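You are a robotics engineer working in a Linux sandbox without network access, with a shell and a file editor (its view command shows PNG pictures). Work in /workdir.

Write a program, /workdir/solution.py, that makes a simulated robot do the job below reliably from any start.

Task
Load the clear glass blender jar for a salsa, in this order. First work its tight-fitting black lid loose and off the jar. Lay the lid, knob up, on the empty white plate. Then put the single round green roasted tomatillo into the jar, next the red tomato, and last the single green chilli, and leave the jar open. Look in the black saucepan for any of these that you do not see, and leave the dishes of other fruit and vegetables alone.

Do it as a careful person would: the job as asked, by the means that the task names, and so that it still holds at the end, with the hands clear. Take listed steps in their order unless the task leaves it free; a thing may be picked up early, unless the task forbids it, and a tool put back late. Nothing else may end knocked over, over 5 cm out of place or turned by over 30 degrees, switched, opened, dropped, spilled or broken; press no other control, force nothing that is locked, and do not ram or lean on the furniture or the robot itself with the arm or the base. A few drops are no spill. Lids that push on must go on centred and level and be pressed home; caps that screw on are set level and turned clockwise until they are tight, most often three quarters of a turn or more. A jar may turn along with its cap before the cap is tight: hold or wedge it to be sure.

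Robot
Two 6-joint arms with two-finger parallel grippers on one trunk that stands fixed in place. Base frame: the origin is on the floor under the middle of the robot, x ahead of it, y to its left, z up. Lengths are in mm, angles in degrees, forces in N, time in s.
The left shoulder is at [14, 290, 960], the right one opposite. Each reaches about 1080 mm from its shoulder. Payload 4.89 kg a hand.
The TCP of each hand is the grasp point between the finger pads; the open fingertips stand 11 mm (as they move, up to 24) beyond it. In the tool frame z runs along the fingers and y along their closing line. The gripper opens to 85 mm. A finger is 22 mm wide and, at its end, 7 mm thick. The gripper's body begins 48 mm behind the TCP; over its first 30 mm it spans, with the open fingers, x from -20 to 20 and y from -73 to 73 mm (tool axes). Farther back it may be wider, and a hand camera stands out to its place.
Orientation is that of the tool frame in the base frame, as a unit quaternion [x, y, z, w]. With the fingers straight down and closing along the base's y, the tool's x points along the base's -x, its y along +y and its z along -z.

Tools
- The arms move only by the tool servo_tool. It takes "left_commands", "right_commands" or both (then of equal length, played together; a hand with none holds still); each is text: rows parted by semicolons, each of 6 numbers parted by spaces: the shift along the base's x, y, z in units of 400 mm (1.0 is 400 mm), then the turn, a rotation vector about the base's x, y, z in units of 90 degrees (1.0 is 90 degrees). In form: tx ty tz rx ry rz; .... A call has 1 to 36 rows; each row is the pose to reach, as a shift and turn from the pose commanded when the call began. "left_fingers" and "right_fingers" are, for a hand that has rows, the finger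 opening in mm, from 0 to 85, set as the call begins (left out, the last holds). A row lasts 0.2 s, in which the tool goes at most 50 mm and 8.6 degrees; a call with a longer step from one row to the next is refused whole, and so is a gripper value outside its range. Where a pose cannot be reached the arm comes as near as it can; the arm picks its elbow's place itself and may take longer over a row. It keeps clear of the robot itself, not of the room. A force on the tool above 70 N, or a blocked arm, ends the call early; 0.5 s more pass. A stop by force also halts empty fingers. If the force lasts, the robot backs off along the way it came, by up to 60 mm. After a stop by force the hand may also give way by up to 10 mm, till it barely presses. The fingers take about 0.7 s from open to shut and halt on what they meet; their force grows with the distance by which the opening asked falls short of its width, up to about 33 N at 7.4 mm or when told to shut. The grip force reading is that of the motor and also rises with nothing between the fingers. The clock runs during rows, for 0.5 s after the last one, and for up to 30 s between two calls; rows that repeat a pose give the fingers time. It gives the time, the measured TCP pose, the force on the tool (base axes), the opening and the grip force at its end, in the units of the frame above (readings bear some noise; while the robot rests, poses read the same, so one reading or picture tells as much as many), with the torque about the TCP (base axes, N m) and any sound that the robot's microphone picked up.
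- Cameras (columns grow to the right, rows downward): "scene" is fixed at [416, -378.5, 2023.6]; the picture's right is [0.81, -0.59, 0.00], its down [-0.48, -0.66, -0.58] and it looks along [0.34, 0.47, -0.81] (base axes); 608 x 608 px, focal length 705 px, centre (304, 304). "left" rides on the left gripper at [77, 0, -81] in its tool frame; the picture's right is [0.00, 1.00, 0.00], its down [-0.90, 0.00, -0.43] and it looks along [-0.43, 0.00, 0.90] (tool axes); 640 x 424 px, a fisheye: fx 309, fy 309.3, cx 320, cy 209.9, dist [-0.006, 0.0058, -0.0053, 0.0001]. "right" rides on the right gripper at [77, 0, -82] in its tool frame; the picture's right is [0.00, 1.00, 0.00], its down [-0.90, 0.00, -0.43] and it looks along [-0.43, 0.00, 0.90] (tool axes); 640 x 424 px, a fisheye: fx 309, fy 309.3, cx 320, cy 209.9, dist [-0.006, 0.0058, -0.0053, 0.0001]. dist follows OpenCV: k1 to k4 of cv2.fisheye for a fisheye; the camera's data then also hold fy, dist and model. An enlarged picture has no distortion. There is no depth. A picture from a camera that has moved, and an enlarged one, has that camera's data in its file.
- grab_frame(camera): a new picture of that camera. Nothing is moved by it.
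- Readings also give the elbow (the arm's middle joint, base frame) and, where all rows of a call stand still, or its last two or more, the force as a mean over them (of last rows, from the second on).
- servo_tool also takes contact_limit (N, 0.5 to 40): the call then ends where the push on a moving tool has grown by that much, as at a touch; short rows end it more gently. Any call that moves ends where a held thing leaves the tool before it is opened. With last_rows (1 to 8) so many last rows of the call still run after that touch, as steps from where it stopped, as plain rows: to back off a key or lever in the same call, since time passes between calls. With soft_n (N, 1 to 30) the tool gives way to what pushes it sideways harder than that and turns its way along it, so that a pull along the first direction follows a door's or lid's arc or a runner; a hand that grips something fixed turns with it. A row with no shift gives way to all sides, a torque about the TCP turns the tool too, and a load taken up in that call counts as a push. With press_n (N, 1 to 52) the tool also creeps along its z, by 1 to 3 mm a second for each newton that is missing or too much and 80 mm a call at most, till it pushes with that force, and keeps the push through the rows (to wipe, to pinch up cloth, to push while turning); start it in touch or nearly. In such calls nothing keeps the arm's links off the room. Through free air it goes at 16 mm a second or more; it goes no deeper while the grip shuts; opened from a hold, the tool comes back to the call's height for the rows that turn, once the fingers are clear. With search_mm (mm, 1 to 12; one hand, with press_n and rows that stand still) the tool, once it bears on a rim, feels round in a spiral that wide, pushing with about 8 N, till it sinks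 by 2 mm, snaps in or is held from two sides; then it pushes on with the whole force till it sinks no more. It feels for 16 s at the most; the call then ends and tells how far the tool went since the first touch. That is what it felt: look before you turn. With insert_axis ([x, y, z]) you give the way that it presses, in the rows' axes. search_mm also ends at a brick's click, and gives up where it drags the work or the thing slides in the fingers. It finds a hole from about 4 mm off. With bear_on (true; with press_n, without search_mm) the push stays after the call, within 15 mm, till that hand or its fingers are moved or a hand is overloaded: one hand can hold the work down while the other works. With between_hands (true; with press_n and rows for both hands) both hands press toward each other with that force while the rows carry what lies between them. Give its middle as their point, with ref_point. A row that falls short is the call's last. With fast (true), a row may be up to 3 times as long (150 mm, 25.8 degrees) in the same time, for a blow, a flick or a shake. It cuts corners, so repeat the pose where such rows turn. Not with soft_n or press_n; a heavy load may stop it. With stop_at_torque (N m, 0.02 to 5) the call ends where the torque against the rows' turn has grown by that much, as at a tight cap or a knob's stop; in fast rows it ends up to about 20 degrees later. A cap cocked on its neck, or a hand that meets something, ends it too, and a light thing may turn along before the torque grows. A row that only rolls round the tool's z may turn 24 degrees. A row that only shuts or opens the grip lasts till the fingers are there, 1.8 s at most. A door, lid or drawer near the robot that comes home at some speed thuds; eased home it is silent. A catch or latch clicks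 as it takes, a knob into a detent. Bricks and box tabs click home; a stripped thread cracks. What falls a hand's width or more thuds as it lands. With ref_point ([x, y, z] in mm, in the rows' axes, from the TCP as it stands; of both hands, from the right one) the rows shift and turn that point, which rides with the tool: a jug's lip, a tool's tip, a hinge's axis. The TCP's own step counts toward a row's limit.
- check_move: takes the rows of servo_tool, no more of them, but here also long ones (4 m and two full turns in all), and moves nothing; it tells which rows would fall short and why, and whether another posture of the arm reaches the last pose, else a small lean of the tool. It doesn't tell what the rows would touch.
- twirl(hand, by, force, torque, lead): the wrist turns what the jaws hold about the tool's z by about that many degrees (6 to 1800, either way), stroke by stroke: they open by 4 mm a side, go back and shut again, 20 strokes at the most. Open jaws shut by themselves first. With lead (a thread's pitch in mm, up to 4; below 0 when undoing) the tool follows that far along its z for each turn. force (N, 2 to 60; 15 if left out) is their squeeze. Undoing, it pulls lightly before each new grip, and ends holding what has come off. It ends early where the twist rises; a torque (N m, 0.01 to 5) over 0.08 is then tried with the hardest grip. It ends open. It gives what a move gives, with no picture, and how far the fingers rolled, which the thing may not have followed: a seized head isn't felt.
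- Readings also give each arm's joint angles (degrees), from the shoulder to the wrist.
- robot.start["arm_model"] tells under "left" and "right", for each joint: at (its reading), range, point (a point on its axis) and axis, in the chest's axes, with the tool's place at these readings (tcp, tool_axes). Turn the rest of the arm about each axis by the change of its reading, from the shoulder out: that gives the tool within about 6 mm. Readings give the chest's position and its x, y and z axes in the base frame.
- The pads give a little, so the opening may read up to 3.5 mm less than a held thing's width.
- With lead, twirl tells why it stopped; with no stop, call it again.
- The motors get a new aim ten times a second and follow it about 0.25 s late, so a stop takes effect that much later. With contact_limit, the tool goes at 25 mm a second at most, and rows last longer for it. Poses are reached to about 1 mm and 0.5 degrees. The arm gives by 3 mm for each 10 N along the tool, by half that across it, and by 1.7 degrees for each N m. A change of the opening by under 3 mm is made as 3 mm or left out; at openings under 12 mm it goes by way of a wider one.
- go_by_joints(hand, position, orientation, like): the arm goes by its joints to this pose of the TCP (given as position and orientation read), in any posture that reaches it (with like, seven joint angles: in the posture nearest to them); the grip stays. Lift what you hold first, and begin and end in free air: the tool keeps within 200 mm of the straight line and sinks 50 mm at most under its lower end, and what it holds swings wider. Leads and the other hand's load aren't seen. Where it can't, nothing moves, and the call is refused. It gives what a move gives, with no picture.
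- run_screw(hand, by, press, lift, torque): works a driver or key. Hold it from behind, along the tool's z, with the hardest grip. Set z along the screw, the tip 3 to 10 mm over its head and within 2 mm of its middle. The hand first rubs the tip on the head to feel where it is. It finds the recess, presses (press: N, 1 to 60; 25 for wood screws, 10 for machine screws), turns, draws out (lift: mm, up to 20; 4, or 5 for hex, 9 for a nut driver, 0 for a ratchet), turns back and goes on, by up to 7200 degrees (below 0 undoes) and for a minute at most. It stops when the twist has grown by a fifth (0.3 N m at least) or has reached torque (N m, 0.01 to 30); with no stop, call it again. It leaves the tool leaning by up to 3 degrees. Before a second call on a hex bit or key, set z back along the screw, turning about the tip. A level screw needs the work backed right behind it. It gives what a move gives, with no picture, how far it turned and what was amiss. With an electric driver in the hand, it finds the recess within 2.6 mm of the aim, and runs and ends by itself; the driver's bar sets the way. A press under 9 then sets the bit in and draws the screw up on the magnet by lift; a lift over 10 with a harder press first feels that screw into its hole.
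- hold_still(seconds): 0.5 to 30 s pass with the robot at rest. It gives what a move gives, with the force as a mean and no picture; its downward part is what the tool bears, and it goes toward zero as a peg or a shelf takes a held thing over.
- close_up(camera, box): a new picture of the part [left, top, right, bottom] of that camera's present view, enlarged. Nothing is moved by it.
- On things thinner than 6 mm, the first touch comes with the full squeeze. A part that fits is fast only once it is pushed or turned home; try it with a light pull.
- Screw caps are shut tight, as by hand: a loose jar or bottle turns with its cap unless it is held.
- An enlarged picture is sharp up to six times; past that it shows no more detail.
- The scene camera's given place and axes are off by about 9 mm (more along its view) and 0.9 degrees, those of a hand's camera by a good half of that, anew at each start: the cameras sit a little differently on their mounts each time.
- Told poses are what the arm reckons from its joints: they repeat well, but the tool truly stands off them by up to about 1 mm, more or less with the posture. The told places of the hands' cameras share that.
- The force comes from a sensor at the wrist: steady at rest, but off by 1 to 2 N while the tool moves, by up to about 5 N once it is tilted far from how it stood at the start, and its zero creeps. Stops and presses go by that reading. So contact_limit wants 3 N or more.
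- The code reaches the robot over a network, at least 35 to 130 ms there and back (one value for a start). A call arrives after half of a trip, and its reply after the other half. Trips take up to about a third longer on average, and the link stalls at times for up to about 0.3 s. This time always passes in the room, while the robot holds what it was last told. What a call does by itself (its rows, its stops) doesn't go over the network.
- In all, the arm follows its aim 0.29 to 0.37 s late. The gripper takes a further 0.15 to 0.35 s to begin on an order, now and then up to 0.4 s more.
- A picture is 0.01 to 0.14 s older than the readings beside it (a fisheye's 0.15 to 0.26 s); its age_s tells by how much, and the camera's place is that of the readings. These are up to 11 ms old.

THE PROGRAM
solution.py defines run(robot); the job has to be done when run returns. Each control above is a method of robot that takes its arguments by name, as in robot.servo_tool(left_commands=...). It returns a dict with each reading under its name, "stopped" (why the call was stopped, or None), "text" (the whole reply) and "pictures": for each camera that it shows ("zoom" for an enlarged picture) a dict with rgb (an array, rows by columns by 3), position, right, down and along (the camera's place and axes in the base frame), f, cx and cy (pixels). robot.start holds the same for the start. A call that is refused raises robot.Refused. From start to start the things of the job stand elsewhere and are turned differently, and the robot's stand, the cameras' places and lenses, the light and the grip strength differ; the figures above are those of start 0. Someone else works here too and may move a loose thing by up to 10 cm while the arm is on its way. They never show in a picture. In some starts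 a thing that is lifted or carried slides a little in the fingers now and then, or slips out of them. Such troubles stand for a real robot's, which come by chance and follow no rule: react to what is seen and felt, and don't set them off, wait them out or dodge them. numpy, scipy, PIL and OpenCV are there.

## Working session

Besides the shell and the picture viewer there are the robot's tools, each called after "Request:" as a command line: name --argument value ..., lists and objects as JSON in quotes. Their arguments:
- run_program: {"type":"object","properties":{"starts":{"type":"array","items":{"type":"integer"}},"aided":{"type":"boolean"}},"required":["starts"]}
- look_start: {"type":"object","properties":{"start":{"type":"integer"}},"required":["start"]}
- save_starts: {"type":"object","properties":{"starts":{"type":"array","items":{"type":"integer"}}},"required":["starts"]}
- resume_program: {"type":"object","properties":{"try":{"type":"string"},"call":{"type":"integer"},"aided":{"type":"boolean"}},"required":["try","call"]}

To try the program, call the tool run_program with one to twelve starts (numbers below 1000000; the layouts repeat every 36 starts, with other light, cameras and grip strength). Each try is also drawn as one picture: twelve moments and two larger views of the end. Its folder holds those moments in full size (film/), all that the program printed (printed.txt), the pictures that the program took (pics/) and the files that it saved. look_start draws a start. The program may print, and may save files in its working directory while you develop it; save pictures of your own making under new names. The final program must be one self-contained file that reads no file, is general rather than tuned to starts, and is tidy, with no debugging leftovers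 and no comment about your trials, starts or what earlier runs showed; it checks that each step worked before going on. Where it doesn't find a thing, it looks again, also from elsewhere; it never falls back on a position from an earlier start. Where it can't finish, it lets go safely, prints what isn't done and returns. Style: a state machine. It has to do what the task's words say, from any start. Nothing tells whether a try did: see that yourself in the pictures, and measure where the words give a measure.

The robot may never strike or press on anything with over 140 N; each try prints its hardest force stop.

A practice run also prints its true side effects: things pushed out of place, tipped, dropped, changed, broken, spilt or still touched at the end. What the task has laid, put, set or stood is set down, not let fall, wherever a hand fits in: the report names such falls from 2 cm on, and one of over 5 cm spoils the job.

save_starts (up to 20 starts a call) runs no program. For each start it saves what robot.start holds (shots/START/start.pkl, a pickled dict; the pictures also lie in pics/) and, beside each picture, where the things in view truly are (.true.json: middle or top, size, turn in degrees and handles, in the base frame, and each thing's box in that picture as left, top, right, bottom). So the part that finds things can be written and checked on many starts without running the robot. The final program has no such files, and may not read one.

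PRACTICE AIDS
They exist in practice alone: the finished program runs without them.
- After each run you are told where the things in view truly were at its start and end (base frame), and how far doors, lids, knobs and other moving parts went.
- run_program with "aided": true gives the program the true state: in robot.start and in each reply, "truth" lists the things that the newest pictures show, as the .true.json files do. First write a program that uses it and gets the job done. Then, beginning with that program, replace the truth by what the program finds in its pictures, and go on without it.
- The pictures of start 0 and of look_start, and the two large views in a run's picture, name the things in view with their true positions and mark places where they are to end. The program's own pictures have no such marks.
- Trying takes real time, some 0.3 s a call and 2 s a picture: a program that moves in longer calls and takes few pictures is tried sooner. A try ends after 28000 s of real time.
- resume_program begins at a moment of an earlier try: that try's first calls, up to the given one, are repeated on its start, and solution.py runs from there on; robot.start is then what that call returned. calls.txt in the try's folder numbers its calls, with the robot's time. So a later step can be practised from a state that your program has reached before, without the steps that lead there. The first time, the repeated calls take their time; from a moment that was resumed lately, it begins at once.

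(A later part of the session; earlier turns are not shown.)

```bash
cd /workdir && wc -l src/*.py && cat src/g_job.py
```

```text
  136 src/a_head.py
   92 src/b_arm.py
  154 src/c_world.py
  287 src/d_plan.py
  402 src/e_see.py
   93 src/f_drive.py
  698 src/g_job.py
 1862 total
# ---------------------------------------------------------------- the job

class State(Enum):
    CALIBRATE = "calibrate the cameras"
    SURVEY = "look round"
    CHOOSE = "choose the next step"
    SLIDE_JAR = "slide the shut jar"
    TURN_JAR = "turn the jar's handle to the right hand"
    PULL_LID = "pull the lid off"
    TAKE_LID = "take the loose lid"
    LAY_LID = "lay the lid on the plate"
    PICK = "pick an ingredient up"
    DELIVER = "put it into the jar"
    PEEK = "look into the jar"
    SET_DOWN = "set it down within reach"
    TURN_BACK = "turn the jar back"
    CHECK = "check the result"
    RECOVER = "recover"
    GIVE_UP = "give up"
    DONE = "done"


@dataclass
class Held:
    """What a hand carries; its middle and spheres are in the tool frame."""
    hand: str
    kind: Kind  # None for the lid
    middle: np.ndarray
    spheres: np.ndarray
    frame: np.ndarray  # the tool's frame when it was picked up
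    width: float


# Poses as (position, yaw, pitch).
REST = {"left": ((500, 470, 1340), -35, 58), "right": ((500, -450, 1340), 45, 58)}
LOOKOUTS = ({"left": ((760, 520, 1330), -35, 68), "right": ((700, -330, 1330), 35, 66)},
            {"left": ((605, 330, 1370), -5, 66), "right": ((670, -190, 1370), 10, 68)})
PLATE_LOOKOUT = ((620, -20, 1370), 60, 72)
WAY_MARGIN = 32.0
GOOD_SCORE = -4.0
MOST_TROUBLES = 12
MOST_STEPS = 110


class Job:
    def __init__(self, robot):
        self.driver = Driver(robot)
        self.cameras = {}
        self.world = World()
        self.held = None
        self.loaded = []            # the ingredients that are in the jar
        self.released = None        # the ingredient that was let go in the jar's mouth, till it is seen again
        self.turned = 0.0           # how far the robot has turned the jar
        self.slid = None            # how far it has slid the jar, while that stands aside
        self.blocked = None         # an ingredient that the jar stands in the way of
        self.way_is_checked = False
        self.way_out = {hand: None for hand in HANDS}  # where a hand that is among things backs out to
        self.troubles = Counter()

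    # ------------------------------------------------------------ the state machine

    def run(self):
        steps = {State.CALIBRATE: self.calibrate, State.SURVEY: self.survey, State.CHOOSE: self.choose,
                 State.SLIDE_JAR: self.slide_jar, State.TURN_JAR: self.turn_jar, State.PULL_LID: self.pull_lid,
                 State.TAKE_LID: self.take_lid, State.LAY_LID: self.lay_lid, State.TURN_BACK: self.turn_back,
                 State.PICK: self.pick, State.DELIVER: self.deliver, State.PEEK: self.peek,
                 State.SET_DOWN: self.set_down, State.CHECK: self.check, State.RECOVER: self.recover,
                 State.GIVE_UP: self.give_up}
        state, count = State.CALIBRATE, 0
        while state is not State.DONE:
            count += 1
            if count > MOST_STEPS or sum(self.troubles.values()) > MOST_TROUBLES:
                state = State.GIVE_UP
            try:
                state = steps[state]()
            except Trouble as trouble:
                print(f"Could not {state.value}: {trouble}.")
                self.troubles[state] += 1
                state = State.RECOVER
        print("Not done: " + "; ".join(self.undone()) + "." if self.undone() else "The jar is loaded and open.")

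    def undone(self):
        lid = [] if self.world.lid_is_laid else ["the lid is not on the plate"]
        jar = ["the jar is not turned back"] if abs(self.turned) > 25.0 else []
        return lid + [f"the {kind.name} is not in the jar" for kind in self.remaining()] + jar

    def remaining(self):
        return [kind for kind in RECIPE if kind not in self.loaded]

    def choose(self):
        world = self.world
        if self.held is not None:
            if self.held.kind is None:
                return State.LAY_LID
            return State.SET_DOWN if world.lid_is_on else State.DELIVER
        if world.lid_is_on:
            if not self.way_is_checked:
                self.way_is_checked = True
                self.blocked = next((k for k in world.items if self.pick_score(k, world.jar) < GOOD_SCORE), None)
            if (self.blocked is None) != (self.slid is None):
                return State.SLIDE_JAR
            if self.blocked is not None:
                return State.PICK
            return State.TURN_JAR if self.turn_needed() else State.PULL_LID
        if not world.lid_is_laid:
            return State.TAKE_LID
        if abs(self.turned) > 10.0 and self.troubles[State.TURN_BACK] < (2 if self.remaining() else 4):
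            return State.TURN_BACK
        return State.PICK if self.remaining() else State.CHECK

    # ------------------------------------------------------------ looking

    def bodies(self):
        return {hand: body_spheres(hand, self.driver.joints(hand), self.driver.opening(hand), self.load(hand))
                for hand in HANDS}

    def look(self, *hands):
        views = [View(self.driver.picture(hand), self.cameras[hand]) for hand in hands]
        for view in views:
            for middles, radii in self.bodies().values():
                view.hide(middles, radii + 4.0)
        return views

    def calibrate(self):
        """Find how each camera sits on its hand, from the open fingers; then the counter, and its colour."""
        pictures = {hand: [] for hand in HANDS}
        for lookout in LOOKOUTS[::-1]:
            for hand in HANDS:
                self.go_to(hand, *lookout[hand])
                pictures[hand].append(self.driver.picture(hand))
        errors = {hand: find_mount_error([View(picture, Camera()) for picture in pictures[hand]]) for hand in HANDS}
        if any(error is None for error in errors.values()):
            raise Trouble("the fingers are not in sight")
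        views = {hand: [View(picture, Camera(errors[hand])) for picture in pictures[hand]] for hand in HANDS}
        self.world.corner = find_corner(views["left"] + views["right"])
        if self.world.corner is None:
            raise Trouble("the counter is not in sight")
        self.cameras = {hand: Camera(errors[hand], find_cast(views[hand], self.world.corner)) for hand in HANDS}
        return State.SURVEY

    def free_hands(self):
        return [hand for hand in HANDS if self.load(hand) is None]

    def survey(self):
        """Find everything, from further places as long as something is missing."""
        world, views = self.world, []
        for lookout in LOOKOUTS:
            for hand in self.free_hands():
                self.go_to(hand, *lookout[hand])
            views += self.look(*self.free_hands())
        missing = self.take_stock(views)
        for aim in self.hiding_places():
            if missing:
                views += self.look_from(lambda space, now: plan_search(space, aim, now))
                missing = self.take_stock(views)
        if self.released is not None and missing == [self.released.name]:
            self.loaded.append(self.released)
        elif missing:
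            raise Trouble("did not find the " + ", the ".join(missing))
        self.released = None
        return State.CHOOSE

    def hiding_places(self):
        """The inside of the saucepan and the counter round the jar."""
        world = self.world
        if world.jar is None:
            return []
        return ([] if world.pan is None else [world.pan]) + list(world.jar + 110.0 * heading(np.array([50.0, -50.0])))

    def look_from(self, plan):
        """Look with the free hand that can best take the planned pose; gives the view in a list, if there is one."""
        reaches = (plan(Space(self.world, hand, OPEN), self.driver.joints(hand)) for hand in self.free_hands())
        reaches = [reach for reach in reaches if reach is not None]
        if not reaches:
            return []
        hand = max(reaches, key=lambda reach: reach.score).hand
        self.rest(OTHER[hand])
        reach = plan(self.space(hand, OPEN), self.driver.joints(hand))
        if reach is None:
            return []
        self.go(hand, reach.position, reach.frame, OPEN)
        return self.look(hand)

    def take_stock(self, views):
        """Bring the world up to date from views of the whole place; gives the names of what is missing."""
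        world = self.world
        found = {}
        for name, find in (("pan", find_pan), ("plate", find_plate), ("knob", find_knob), ("jar", find_jar)):
            if name == "jar" and world.lid_is_on:
                found[name] = at_height(world.knob, COUNTER_Z)
            elif name != "knob" or self.held is None or self.held.kind is not None:
                found[name] = find_again(find, views, world, getattr(world, name))
            if found.get(name) is not None:
                setattr(world, name, found[name])
        missing = [name for name, place in found.items() if place is None]
        if "jar" in missing:
            return missing
        world.handle = find_handle(views, world)
        if world.handle is None and world.lid_is_on:
            missing.append("handle")
        if not world.clutter:
            world.clutter = find_clutter(views, world)
        world.items = {}
        for kind in self.remaining()[::-1]:
            if self.held is None or self.held.kind != kind:
                item = find_item(kind, views, world)
                if item is None:
                    missing.append(kind.name)
                else:
                    world.items[kind] = item
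        return missing

    def measure_knob(self, hand):
        """Measure the knob from near by; gives how far it is from where it was thought to be."""
        world = self.world
        knob = find_knob(self.look(hand), world, world.knob)
        if knob is None:
            raise Trouble("the knob is not in sight")
        shift, world.knob = knob - world.knob, knob
        if world.lid_is_on:
            world.jar = at_height(knob, COUNTER_Z)
        return shift

    def measure_jar(self, _):
        world = self.world
        jar = find_jar(self.look(*HANDS), world, world.jar)
        if jar is None:
            raise Trouble("the jar is not in sight")
        shift, world.jar = jar - world.jar, jar
        return shift

    def measure_handle(self, _):
        world, views = self.world, self.look(*HANDS)
        before = world.jar + HANDLE_R * heading(world.handle)
        jar = find_jar(views, world, world.jar)
        if jar is None:
            raise Trouble("the jar is not in sight")
        if norm(jar - world.jar) > 12.0:
            world.jar, world.knob = jar, at_height(jar, KNOB_Z)
        handle = find_handle(views, world)
        if handle is None:
            raise Trouble("the handle is not in sight")
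        world.handle = handle
        return world.jar + HANDLE_R * heading(world.handle) - before

    def measure_item(self, hand, kind):
        """Gives None if the plan no longer holds although the ingredient may be in its place."""
        world, before = self.world, self.world.items[kind]
        views, has_changed = self.look(hand), False
        if norm(before.middle[:2] - world.pan[:2]) < PAN_R:
            pan = find_pan(views, world, world.pan)
            if pan is not None:
                has_changed, world.pan = norm(pan - world.pan) > 5.0, pan
        item = find_item(kind, views, world, before.middle)
        if item is None:
            raise Trouble(f"the {kind.name} is not in sight")
        world.items[kind] = item
        has_changed |= kind.is_long and abs(wrap(2.0 * (item.yaw - before.yaw))) > 24.0
        return None if has_changed else item.middle - before.middle

    # ------------------------------------------------------------ moving

    def load(self, hand):
        return self.held.spheres if self.held is not None and self.held.hand == hand else None

    def space(self, hand, opening=None, world=None):
        opening = self.driver.opening(hand) if opening is None else opening
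        return Space(world or self.world, hand, opening, self.bodies()[OTHER[hand]], self.load(hand))

    def go(self, hand, position, frame, fingers=None):
        """Go to a pose in free air by a way that is clear of everything."""
        self.back_out(hand)
        goal = joints_for(hand, position, frame)
        if not np.isfinite(goal).all():
            raise Trouble(f"the {hand} arm is too short")
        for _ in range(3):
            if np.abs(goal - self.driver.joints(hand)).max() < 0.3:
                if fingers is not None and abs(fingers - self.driver.asked[hand]) > 1.0:
                    self.driver.fingers(hand, fingers)
                return
            way = self.way_to(hand, goal, max(self.driver.opening(hand), fingers or 0.0))
            arrived = self.driver.travel(hand, way, fingers=fingers)
            self.check_hold(hand)
            if arrived:
                return
        raise Trouble(f"the {hand} hand did not arrive")

    def way_to(self, hand, goal, opening):
        """A way that, if it can, also keeps off wherever the jar might have been moved to. Loads stay over the top."""
        start, space, least_x = self.driver.joints(hand), self.space(hand, opening), None
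        if self.load(hand) is not None:
            least_x = min(self.world.corner[0] + 60.0, arm_shape(hand, np.array([start, goal]))[0][:, 0].min() - 25.0)
        choices = [[(space, WAY_MARGIN, 0.12)], [(space, WAY_MARGIN / 2, 0.12)]]
        if self.world.jar is not None:
            zone = World(clutter=[(self.world.jar, RIM_R + MOVED, RIM_Z)])
            choices.insert(0, choices[0] + [(replace(space, world=zone, other=None), 0.0, 0.4)])
        for rules in choices:
            way = find_way(start, goal, rules, least_x)
            if way is not None:
                return way
        raise Trouble(f"there is no clear way for the {hand} hand")

    def go_to(self, hand, position, yaw, pitch):
        fingers = OPEN if self.load(hand) is None else None
        self.go(hand, np.array(position, float), tool_frames(yaw, pitch, 0.0), fingers)

    def rest(self, hand):
        self.go_to(hand, *REST[hand])

    def back_out(self, hand):
        """Leave the narrow place that the hand is in by the way it came."""
        goal, self.way_out[hand] = self.way_out[hand], None
        if goal is not None:
            for _ in range(2):
                if self.driver.line(hand, goal, step=30.0):
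                    break
            self.check_hold(hand)

    def check_hold(self, hand):
        if self.load(hand) is None:
            return
        opening, force = self.driver.opening(hand), self.driver.grip_force(hand)
        if force < 1.5 or opening < self.held.width - 12.0:
            self.held = None
            raise Trouble("the load has left the fingers")
< truncated lines 335-389 >
...ray([3.0, -5.7, -11.0]):
            self.driver.fingers(hand, opening)
            if self.driver.grip_force(hand) > 3.0 + 2.0 * (opening > kind.width):
                return
        raise Trouble(f"the fingers missed the {kind.name}")

    # ------------------------------------------------------------ the shut jar

    def pick_score(self, kind, jar):
        """How well an ingredient could be picked up with the jar at this place."""
        world = replace(self.world, jar=jar, knob=at_height(jar, KNOB_Z))
        reaches = [plan_pick(Space(world, hand, OPEN), world.items[kind]) for hand in HANDS]
        return max((reach.score for reach in reaches if reach), default=-np.inf)

    def knob_space(self, hand):
        return self.space(hand, OPEN).allowing(lid=10.0)

    def shift_that_frees(self, kind):
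        """The least slide of the jar after which the ingredient can be picked up well, or None."""
        world = self.world
        for length in (70.0, 100.0, 130.0):
            scores = {}
            for angle in range(0, 360, 45):
                jar = world.jar + length * heading(angle)
                way = np.linspace(world.jar, jar, 5)[:, None] + np.array([15.0, 120.0, 220.0])[:, None] * UP
                room = world.gap(way, "counter", "jar", "handle", "lid", "knob") - (COLLAR_R, HANDLE_R + 5, HANDLE_R + 5)
                if jar[0] >= min(world.corner[0] + COLLAR_R + 10.0, world.jar[0]) and room.min() > 10.0:
                    scores[angle] = self.pick_score(kind, jar)
            if scores and max(scores.values()) >= GOOD_SCORE + 4.0:
                return length * heading(max(scores, key=scores.get))
        return None

    def slide_jar(self):
        """Slide the jar out of the way of an ingredient, or back to its place."""
        world, hand = self.world, "left"
        shift = self.shift_that_frees(self.blocked) if self.slid is None else -self.slid
        if shift is None:
            self.blocked = None
            return State.CHOOSE

        def plan():
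            grips = knob_grips(world.knob)
            here = grips.scores(*grips.rate(self.knob_space(hand)))
            free = self.knob_space(hand).allowing(jar=TOUCH, handle=TOUCH, lid=TOUCH, knob=TOUCH)
            there = grips.scores(*grips.rate(free, (shift / 2, shift)))
            return grips.best(hand, np.minimum(here, there), self.driver.joints(hand))

        self.rest(OTHER[hand])
        reach = self.come_near(hand, plan, self.measure_knob, OPEN)
        self.enter(reach)
        self.grip(hand, 30.0, 48.0, "the knob")
        start = self.driver.pose(hand)[0]
        self.driver.line(hand, start + 6.0 * UP, step=3.0)
        self.driver.line(hand, start + 6.0 * UP + shift, step=9.0)
        self.driver.line(hand, at_height(self.driver.pose(hand)[0], start[2]), step=3.0)
        self.driver.fingers(hand, OPEN)
        self.way_out[hand] = self.driver.pose(hand)[0] + reach.way_out
        self.back_out(hand)
        before, world.knob = world.knob, world.knob + shift
        self.measure_knob(hand)
        slid = world.knob - before + (0.0 if self.slid is None else self.slid)
        self.slid = slid if norm(slid) > 12.0 else None
        return State.CHOOSE

    def turn_needed(self):
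        """The least turn of the jar after which the right hand can hold its handle well."""
        world, grips = self.world, handle_grips(self.world.jar)
        scores = grips.scores(*grips.rate(Space(world, "right", 55.0, allow={"handle": TOUCH}))).max(0)
        turns = wrap(ROUND - world.handle)
        if scores[np.argmin(np.abs(turns))] >= min(scores.max() - 4.0, 6.0):
            return 0.0
        good = np.min([np.roll(scores, k) for k in (-2, 0, 2)], 0)
        turns = turns[good >= min(good.max() - 2.0, 9.0)]
        for turn in sorted(np.r_[turns, turns - 360.0 * np.sign(turns)], key=abs):
            bar = world.jar + HANDLE_R * heading(world.handle + np.linspace(0.0, turn, 40))
            sweep = bar[:, None] + (np.array(HANDLE_CORNERS)[1:3, 1:] - COUNTER_Z) * UP
            room = world.gap(sweep, "counter", "stove", "jar", "handle", "lid", "knob").min(-1)
            if room.min() >= min(HANDLE_HALF + 8.0, room[0] - 1.0):
                return turn
        raise Trouble("the handle cannot be brought within reach")

    def stroke(self, hand, space, grips, wanted, measure, opening, widths, what):
        """Grip the jar, turn it about its own axis toward the wanted angle and let go."""
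        world, angles = self.world, []

        def plan():
            found = plan_stroke(space(), grips(), wanted, self.driver.joints(hand))
            angles.append(found and found[1])
            return found and found[0]

        self.rest(OTHER[hand])
        reach = self.come_near(hand, plan, measure, opening)
        self.enter(reach)
        self.grip(hand, *widths, what)
        self.driver.arc(hand, world.jar, angles[-1], turn=5.0)
        position, frame = self.driver.pose(hand)
        turn = angles[-1] + wrap(bearing((frame @ reach.frame.T)[:, 0]) - angles[-1])
        self.driver.fingers(hand, opening)
        self.turned += turn
        world.handle = None if world.handle is None else wrap(world.handle + turn)
        self.way_out[hand] = position + yawed(turn) @ reach.way_out
        self.back_out(hand)

    def turn_jar(self):
        hand = "left"
        self.stroke(hand, lambda: self.knob_space(hand), lambda: knob_grips(self.world.knob), self.turn_needed(),
                    self.measure_knob, OPEN, (30.0, 48.0), "the knob")
        self.measure_knob(hand)
        return State.CHOOSE

    def turn_back(self):
        def stroke_score(hand):
            found = plan_stroke(Space(self.world, hand, 36.0), rim_grips(self.world.jar), -self.turned)
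            return found[0].score if found else -np.inf

        hand = max(HANDS, key=stroke_score)
        self.stroke(hand, lambda: self.space(hand, 36.0), lambda: rim_grips(self.world.jar), -self.turned,
                    self.measure_jar, 36.0, (1.5, 16.0), "the jar's wall")
        self.measure_jar(hand)
        return State.CHOOSE

    # ------------------------------------------------------------ the lid

    def plan_knob(self, hand):
        """A grip on the knob with which the lid can also be lifted and laid on the plate."""
        world, grips = self.world, knob_grips(self.world.knob)
        here = grips.scores(*grips.rate(self.knob_space(hand)))
        lifted = grips.scores(*grips.rate(self.knob_space(hand), (55.0 * UP,)))
        laid = knob_grips(at_height(world.plate, PLATE_WELL_Z + LID_HEIGHT))
        there = laid.scores(*laid.rate(Space(replace(world, knob=None), hand, OPEN, allow={"plate": 8.0})))
        scores = np.minimum(np.minimum(here, lifted + 6.0), there.max(1, keepdims=True) + 4.0)
        return grips.best(hand, scores, self.driver.joints(hand))

    def plan_handle(self, hand):
        world = self.world
        grips = handle_grips(world.jar)
        turn = yawed(world.handle)
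        positions = world.jar + (grips.positions[:, 0] - world.jar) @ turn.T
        return best_reach(self.space(hand, 55.0), positions, turn @ grips.frames[:, 0], grips.ways_out[:, 0] @ turn.T,
                          grips.merit[:, 0], 5.0, 14.0, self.driver.joints(hand))

    def pull_lid(self):
        """The right hand holds the jar down by its handle while the left one draws the lid out by its knob."""
        world, driver = self.world, self.driver
        self.rest("left")
        self.enter(self.come_near("right", lambda: self.plan_handle("right"), self.measure_handle, 55.0))
        self.grip("right", 9.0, 28.0, "the handle")
        self.enter(self.come_near("left", lambda: self.plan_knob("left"), self.measure_knob, OPEN))
        empty = driver.weigh("left")
        self.grip("left", 30.0, 48.0, "the knob")
        start = driver.pose("left")[0]
        self.take("left", None, world.knob, lid_spheres(world.knob))
        for rise in (22.0, 34.0):
            driver.line("left", start + rise * UP, step=4.0)
            self.check_hold("left")
            if driver.weigh("left") - empty < 4.5:
                break
        else:
            driver.line("left", start, step=4.0)
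            self.held = None
            raise Trouble("it is still fast")
        world.knob = None
        self.way_out["left"] = start + 55.0 * UP
        driver.fingers("right", 55.0)
        self.back_out("left")
        self.back_out("right")
        return State.CHOOSE

    def take_lid(self):
        world, hand = self.world, "left"
        self.rest(OTHER[hand])
        self.enter(self.come_near(hand, lambda: self.plan_knob(hand), self.measure_knob, OPEN))
        self.grip(hand, 30.0, 48.0, "the knob")
        self.take(hand, None, world.knob, lid_spheres(world.knob))
        world.knob = None
        self.way_out[hand] = self.driver.pose(hand)[0] + 55.0 * UP
        self.back_out(hand)
        return State.CHOOSE

    def lay_lid(self):
        world, held = self.world, self.held
        hand = held.hand

        def plan():
            spot = at_height(world.plate, PLATE_WELL_Z + LID_HEIGHT)
            space = self.space(hand, 70.0).allowing(plate=TOUCH, counter=8.0)
            return plan_put(space, spot[None], np.zeros(1), held.middle, held.frame, self.driver.joints(hand))

        def measure(_):
            self.go_to(OTHER[hand], *PLATE_LOOKOUT)
            plate = find_plate(self.look(*HANDS), world, world.plate)
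            if plate is None:
                raise Trouble("the plate is not in sight")
            shift, world.plate = plate - world.plate, plate
            return shift

        reach = self.come_near(hand, plan, measure)
        world.knob = self.lower(reach)
        self.way_out[hand] -= 50.0 * reach.frame[:, 2]
        self.back_out(hand)
        self.measure_knob(hand)
        return State.CHOOSE

    # ------------------------------------------------------------ the ingredients

    def pick(self):
        world = self.world
        kind = self.blocked if world.lid_is_on else self.remaining()[0]
        if kind not in world.items:
            raise Trouble(f"the {kind.name} has not been found")

        def worth(hand):
            reach = plan_pick(Space(world, hand, OPEN), world.items[kind])
            if reach is None:
                return -np.inf
            delivers = world.lid_is_on or plan_drop(Space(world, hand, OPEN), kind, np.zeros(3)) is not None
            return reach.score + 30.0 * delivers

        hand = max(HANDS, key=worth)
        self.rest(OTHER[hand])
        reach = self.come_near(hand, lambda: plan_pick(self.space(hand), world.items[kind], self.driver.joints(hand)),
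                               lambda _: self.measure_item(hand, kind), spread_for(kind))
        self.enter(reach)
        self.squeeze(hand, kind)
        item = world.items.pop(kind)
        self.take(hand, kind, item.middle, item.spheres())
        self.back_out(hand)
        return State.CHOOSE

    def deliver(self):
        world, held = self.world, self.held
        hand, kind = held.hand, held.kind

        def plan():
            return plan_drop(self.space(hand), kind, held.middle, self.driver.joints(hand))

        if plan() is None:
            return State.SET_DOWN
        reach = self.come_near(hand, plan, self.measure_jar)
        self.enter(reach)
        self.held, self.released = None, kind
        self.driver.fingers(hand, held.width + RELEASE_GAP)
        self.back_out(hand)
        return State.PEEK

    def peek(self):
        """See whether the next ingredient of the recipe lies in the jar."""
        world, kind = self.world, self.remaining()[0]
        for _ in range(2):
            views = self.look_from(plan_peek)
            jar = find_jar(views, world, world.jar) if views else None
            if jar is None:
                break
            shift, world.jar = jar - world.jar, jar
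            if norm(shift) < 25.0:
                if is_in_jar(kind, views[0], world):
                    self.loaded.append(kind)
                    self.released = None
                    return State.CHOOSE
                break
        return State.SURVEY

    def set_down(self):
        """Lay the ingredient on a free spot of the counter from which it can be brought to the jar."""
        world, held = self.world, self.held
        hand, kind = held.hand, held.kind
        x, y = grid(world.corner[0] + np.arange(60, 330, 30), world.corner[1] + np.arange(70, 700, 30))
        spots = np.c_[x, y, np.full(len(x), COUNTER_Z + kind.height / 2)]
        later = world if self.slid is None else replace(world, jar=world.jar - self.slid, knob=None)
        room = np.minimum(*(w.gap(spots + 60.0 * UP, "counter", "stove") for w in (world, later)))
        room = np.minimum(room, world.gap(spots, "counter"))
        taker = max(HANDS, key=lambda h: -norm(later.jar - arm_base(h)))
        merit = 0.1 * np.minimum(room, 120.0) - 0.05 * np.maximum(norm(spots - arm_base(taker)) - 780.0, 0.0)
        merit -= 0.01 * norm(spots - self.driver.pose(hand)[0])
        spots, merit = spots[room > 50.0], merit[room > 50.0]
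        space = self.space(hand, kind.width + RELEASE_GAP).allowing(counter=6.0)
        reach = plan_put(space, spots, merit, held.middle, held.frame, self.driver.joints(hand))
        if reach is None:
            raise Trouble("there is no free spot")
        self.go(hand, reach.before, reach.frame)
        core = (self.driver.pose(hand)[1] @ (held.spheres[-1, :3] - held.spheres[0, :3]))
        world.items[kind] = Item(kind, self.lower(reach), bearing(core))
        self.back_out(hand)
        self.blocked = None
        return State.CHOOSE

    # ------------------------------------------------------------ ending and recovering

    def check(self):
        """With both hands clear, see that the lid still lies on the plate."""
        self.survey()
        return State.DONE if self.world.lid_is_laid else State.CHOOSE

    def let_go(self):
        for hand in self.free_hands():
            if self.way_out[hand] is not None:
                self.driver.fingers(hand, min(self.driver.opening(hand) + 25.0, OPEN))
                self.back_out(hand)

    def recover(self):
        self.let_go()
        if not self.cameras:
            return State.CALIBRATE
        is_lost = self.held is None and self.remaining() and self.remaining()[0] not in self.world.items
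        return State.PEEK if is_lost and self.world.lid_is_laid else State.SURVEY

    def give_up(self):
        """Set down what is held, let go and draw both hands back."""
        endings = [self.set_down if self.held.kind else self.lay_lid] if self.held is not None else []
        for ending in endings + [self.let_go] + [lambda hand=hand: self.rest(hand) for hand in HANDS]:
            try:
                ending()
            except Trouble as trouble:
                print(f"While giving up: {trouble}.")
        return State.DONE


def run(robot):
    Job(robot).run()
```

```bash
cd /workdir && cat src/a_head.py src/f_drive.py
```

```text
"""Load the blender jar for a salsa.

The lid is pulled off by its knob while the other hand holds the jar's handle, and is laid on the plate.
Then the tomatillo, the tomato and the chilli go into the jar, in that order.

Lengths are in mm, angles in degrees and forces in N, all in the robot's base frame.
"""
import heapq
from collections import Counter
from dataclasses import dataclass, field, replace
from enum import Enum

import cv2
import numpy as np
from scipy.spatial.transform import Rotation

# ---------------------------------------------------------------- the kitchen and its things

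COUNTER_X, COUNTER_Z = 480.0, 900.0  # nothing of the kitchen is nearer than COUNTER_X
GRATE_Z = 946.0
CUPBOARD_X, CUPBOARD_Z = 900.0, 1500.0
CLUTTER_Z = 1200.0  # bottles and the like are taken to be this tall

COLLAR_R, COLLAR_Z = 49.0, 930.0
RIM_R, RIM_Z = 73.0, 1135.0
CONTENTS_Z = 985.0  # the loaded jar is filled to about here
JAR_WALL, WALL_LEAN = 6.0, 5.5
HANDLE_R, HANDLE_Z, HANDLE_HALF = 106.5, 1051.0, 9.0
HANDLE_CORNERS = ((76.0, 1117.0), (110.8, 1112.0), (102.0, 988.0), (62.0, 978.0))  # radius and height
LID_R, LID_Z = 76.0, 1149.0
KNOB_R, KNOB_Z = 20.5, 1168.0
LID_HEIGHT = 41.0  # from the lid's underside to the middle of its knob
PLATE_R, PLATE_Z, PLATE_WELL_Z = 106.0, 922.0, 904.0
PAN_R, PAN_Z, PAN_FLOOR_R, PAN_FLOOR_Z = 107.0, 1035.0, 97.0, 947.0


@dataclass(frozen=True)
class Kind:
    """What an ingredient is like."""
    name: str
    length: float
    width: float
    height: float
    reds: tuple     # the range of log(red / green) on it, less that of the counter
    yellows: tuple  # the same for log(green / blue)
    tone: tuple     # the weights of log red, green and blue in which it exceeds what it lies on

    @property
    def is_long(self):
        return self.length > 1.2 * self.width


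TOMATILLO = Kind("tomatillo", 37.0, 36.0, 34.0, (-0.2, -0.02), (0.05, 0.5), (-3.0, 9.0, -6.0))
TOMATO = Kind("tomato", 68.0, 47.0, 50.0, (0.4, 1.4), (-0.15, 0.25), (3.5, -3.5, 0.0))
CHILLI = Kind("chilli", 66.0, 26.0, 24.0, (-0.8, -0.2), (-0.04, 0.6), (-6.0, 8.0, -2.0))
RECIPE = (TOMATILLO, TOMATO, CHILLI)

# ---------------------------------------------------------------- geometry

UP = np.array([0.0, 0.0, 1.0])


def norm(v):
    return np.linalg.norm(v, axis=-1)


def dot(a, b):
    return (a * b).sum(-1)


def unit(v):
    return v / np.maximum(norm(v), 1e-9)[..., None]


def wrap(angle):
    return (angle + 180.0) % 360.0 - 180.0


def heading(yaw):
    """The level unit vector(s) at this angle from the base's x."""
    yaw = np.radians(yaw)
    return np.stack([np.cos(yaw), np.sin(yaw), np.zeros_like(yaw)], -1)


def bearing(v):
    return np.degrees(np.arctan2(v[..., 1], v[..., 0]))


def at_height(point, z):
    return np.array([point[0], point[1], z], float)


def yawed(angle):
    """Rotation matrices about the vertical."""
    x = heading(np.asarray(angle, float))
    return np.stack([x, np.cross(UP, x), np.broadcast_to(UP, x.shape)], -1)


def grid(*axes):
    """Every combination of the given values, as one flat array for each."""
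    return [a.ravel() for a in np.meshgrid(*(np.asarray(a, float) for a in axes), indexing="ij")]


def tool_frames(yaw, pitch, roll):
    """Tool frames whose fingers head to yaw and dip by pitch; at roll 0 the camera is on the lower side."""
    yaw, pitch, roll = np.broadcast_arrays(*(np.asarray(a, float) for a in (yaw, pitch, roll)))
    pitch, roll = np.radians(pitch)[..., None], np.radians(roll)[..., None]
    z = heading(yaw) * np.cos(pitch) - UP * np.sin(pitch)
    side = heading(yaw + 90.0)
    x = np.cross(side, z) * np.cos(roll) + side * np.sin(roll)
    return np.stack([x, np.cross(z, x), z], -1)


def turn_between(a, b):
    """The angle between two (stacks of) frames."""
    return np.degrees(np.arccos(np.clip(((a * b).sum((-1, -2)) - 1.0) / 2.0, -1.0, 1.0)))


def segment_distance(points, a, b):
    a, b = np.asarray(a, float), np.asarray(b, float)
    share = np.clip(dot(points - a, b - a) / max(dot(b - a, b - a), 1e-9), 0.0, 1.0)
    return norm(points - a - share[..., None] * (b - a))


def post_distance(points, middle, radius, top):
    """Signed distance to an upright cylinder."""
    out = norm(points[..., :2] - middle[:2]) - radius
    over = points[..., 2] - top
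    return np.hypot(np.maximum(out, 0.0), np.maximum(over, 0.0)) + np.minimum(np.maximum(out, over), 0.0)


def profile(points, middle):
    """Radius and height of points about an upright axis."""
    return np.stack([norm(points[..., :2] - middle[:2]), points[..., 2]], -1)


# ---------------------------------------------------------------- moving the robot

class Trouble(Exception):
    """A step did not work."""


class Driver:
    """The robot's controls, in absolute poses, and its newest readings."""
    MAX_ROWS = 36

    def __init__(self, robot):
        self.robot = robot
        self.readings = dict(robot.start)
        self.asked = {hand: OPEN for hand in HANDS}

    def pose(self, hand):
        frame = Rotation.from_quat(self.readings[hand + "_orientation"]).as_matrix()
        return np.array(self.readings[hand + "_position"], float), frame

    def joints(self, hand):
        return np.array(self.readings[hand + "_joint angles"], float)[[0, 1, 3, 4, 5, 6]]

    def opening(self, hand):
        return self.readings[hand + "_opening"]

    def grip_force(self, hand):
        return self.readings[hand + "_grip_force"]

    def picture(self, hand):
        return self.robot.grab_frame(camera=hand)["pictures"][hand]

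    def weigh(self, hand):
        """The downward force on the hand at rest."""
        self.readings.update(self.robot.hold_still(seconds=0.5))
        return -self.readings.get(hand + "_mean force", self.readings[hand + "_wrist_force"])[2]

    def servo(self, hand, rows, fingers=None, **options):
        """One call of servo_tool. Tells whether it was stopped."""
        options[hand + "_commands"] = ";".join(" ".join(f"{v:.5f}" for v in row) for row in rows)
        if fingers is not None:
            options[hand + "_fingers"] = self.asked[hand] = float(np.clip(fingers, 0.0, OPEN))
        try:
            self.readings.update(self.robot.servo_tool(**options))
        except self.robot.Refused as refusal:
            raise Trouble(f"a move was refused: {refusal}") from refusal
        return bool(self.readings["stopped"])

    def fingers(self, hand, opening):
        for _ in range(2):
            if not self.servo(hand, np.zeros((1, 6)), opening):
                break

    def follow(self, hand, positions, frames, step=42.0, turn=7.0, fingers=None, **options):
        """Go along closely spaced poses, at most `step` and `turn` a row. Tells whether the end was reached."""
        joints = np.nan_to_num(joints_for(hand, positions, frames))
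        rows = np.max([norm(np.diff(positions, axis=0)) / step, turn_between(frames[1:], frames[:-1]) / turn,
                       np.abs(wrap(np.diff(joints, axis=0))).max(-1).clip(0.0, 4.0) / 9.0], 0)
        progress = np.r_[0.0, np.cumsum(rows)]
        marks = np.r_[np.arange(progress[-1] - 0.45, 0.0, -1.0)[::-1], progress[-1], progress[-1]]
        picks = list(np.searchsorted(progress, marks).clip(0, len(progress) - 1))
        while picks:
            position, frame = self.pose(hand)
            turned = np.maximum.accumulate(turn_between(frames[picks], frame))
            count = int(np.clip((turned < 160.0).sum(), 1, self.MAX_ROWS - 2))
            part, picks = picks[:count], picks[count:]
            part += part[-1:] * (2 if picks else 0)
            turns = Rotation.from_matrix(frames[part] @ frame.T).as_rotvec(degrees=True)
            stopped = self.servo(hand, np.c_[(positions[part] - position) / 400.0, turns / 90.0], fingers, **options)
            fingers = None
            position, frame = self.pose(hand)
            if stopped or norm(position - positions[part[-1]]) > 7.0 or turn_between(frame, frames[part[-1]]) > 3.0:
                return False
        return True

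    def line(self, hand, position, frame=None, **options):
        start, start_frame = self.pose(hand)
        turn = Rotation.from_matrix((start_frame if frame is None else frame) @ start_frame.T).as_rotvec()
        share = np.linspace(0.0, 1.0, 200)[:, None]
        return self.follow(hand, start + share * (position - start),
                           Rotation.from_rotvec(share * turn).as_matrix() @ start_frame, **options)

    def arc(self, hand, axis, angle, **options):
        start, frame = self.pose(hand)
        turns = yawed(np.linspace(0.0, angle, 400))
        return self.follow(hand, axis + turns @ (start - axis), turns @ frame, **options)

    def travel(self, hand, way, **options):
        """Go through joint angles."""
        joints = np.vstack([np.linspace(a, b, 400) for a, b in zip(way, way[1:])])
        positions, frames, _ = arm_shape(hand, joints)
        return self.follow(hand, positions, frames, **options)
```

```bash
cd /workdir && sed -n 328,398p src/g_job.py
```

```text
        """Go to the start of a reach and measure its aim from there, anew till the aim is where it was expected."""
        for _ in range(5):
            reach = plan()
            if reach is None:
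                raise Trouble(f"the {hand} hand cannot reach it")
            self.go(hand, reach.before, reach.frame, opening)
            shift = measure(hand)
            if shift is not None and norm(shift) < 7.0:
                return replace(reach, position=reach.position + shift)
        raise Trouble("its place is not steady")

    def enter(self, reach):
        """Go the last, straight way slowly, and no further than to a touch."""
        hand = reach.hand
        self.way_out[hand] = reach.before
        if norm(self.driver.pose(hand)[0] - reach.before) > 2.0:
            self.driver.line(hand, reach.position + 0.85 * reach.way_out, reach.frame)
        for _ in range(2):
            self.driver.line(hand, reach.position, reach.frame, contact_limit=6.0)
            self.check_hold(hand)
            if norm(self.driver.pose(hand)[0] - reach.position) < 4.0:
                return
        raise Trouble(f"the {hand} hand met something")

    def lower(self, reach):
        """Lower the load till it is borne, near the height of the reach, and let go of it."""
        hand = reach.hand
        self.driver.line(hand, reach.position + 18.0 * UP, reach.frame, step=25.0)
        self.check_hold(hand)
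        for _ in range(2):
            self.driver.line(hand, reach.position - 6.0 * UP, step=3.0, contact_limit=3.5)
            if self.driver.pose(hand)[0][2] < reach.position[2] + 7.0:
                break
        held, self.held = self.held, None
        position, frame = self.driver.pose(hand)
        self.driver.fingers(hand, held.width + (30.0 if held.kind is None else RELEASE_GAP))
        self.way_out[hand] = position + reach.way_out
        return position + frame @ held.middle

    def take(self, hand, kind, middle, spheres):
        position, frame = self.driver.pose(hand)
        spheres = np.c_[(spheres[:, :3] - position) @ frame, spheres[:, 3]]
        self.held = Held(hand, kind, (middle - position) @ frame, spheres, frame, self.driver.opening(hand))

    def grip(self, hand, least, most, what):
        """Shut the fingers on something hard and check its width."""
        self.driver.fingers(hand, 0.0)
        if not least < self.driver.opening(hand) < most:
            raise Trouble(f"the fingers missed {what}")

    def squeeze(self, hand, kind):
        """Bring the fingers up to an ingredient, then shut them by just so much that they hold it unbruised."""
        for opening in kind.width + np.array([3.0, -5.7, -11.0]):
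            self.driver.fingers(hand, opening)
            if self.driver.grip_force(hand) > 3.0 + 2.0 * (opening > kind.width):
                return
        raise Trouble(f"the fingers missed the {kind.name}")

    # ------------------------------------------------------------ the shut jar

    def pick_score(self, kind, jar):
        """How well an ingredient could be picked up with the jar at this place."""
        world = replace(self.world, jar=jar, knob=at_height(jar, KNOB_Z))
        reaches = [plan_pick(Space(world, hand, OPEN), world.items[kind]) for hand in HANDS]
        return max((reach.score for reach in reaches if reach), default=-np.inf)

    def knob_space(self, hand):
        return self.space(hand, OPEN).allowing(lid=10.0)

    def shift_that_frees(self, kind):
        """The least slide of the jar after which the ingredient can be picked up well, or None."""
```

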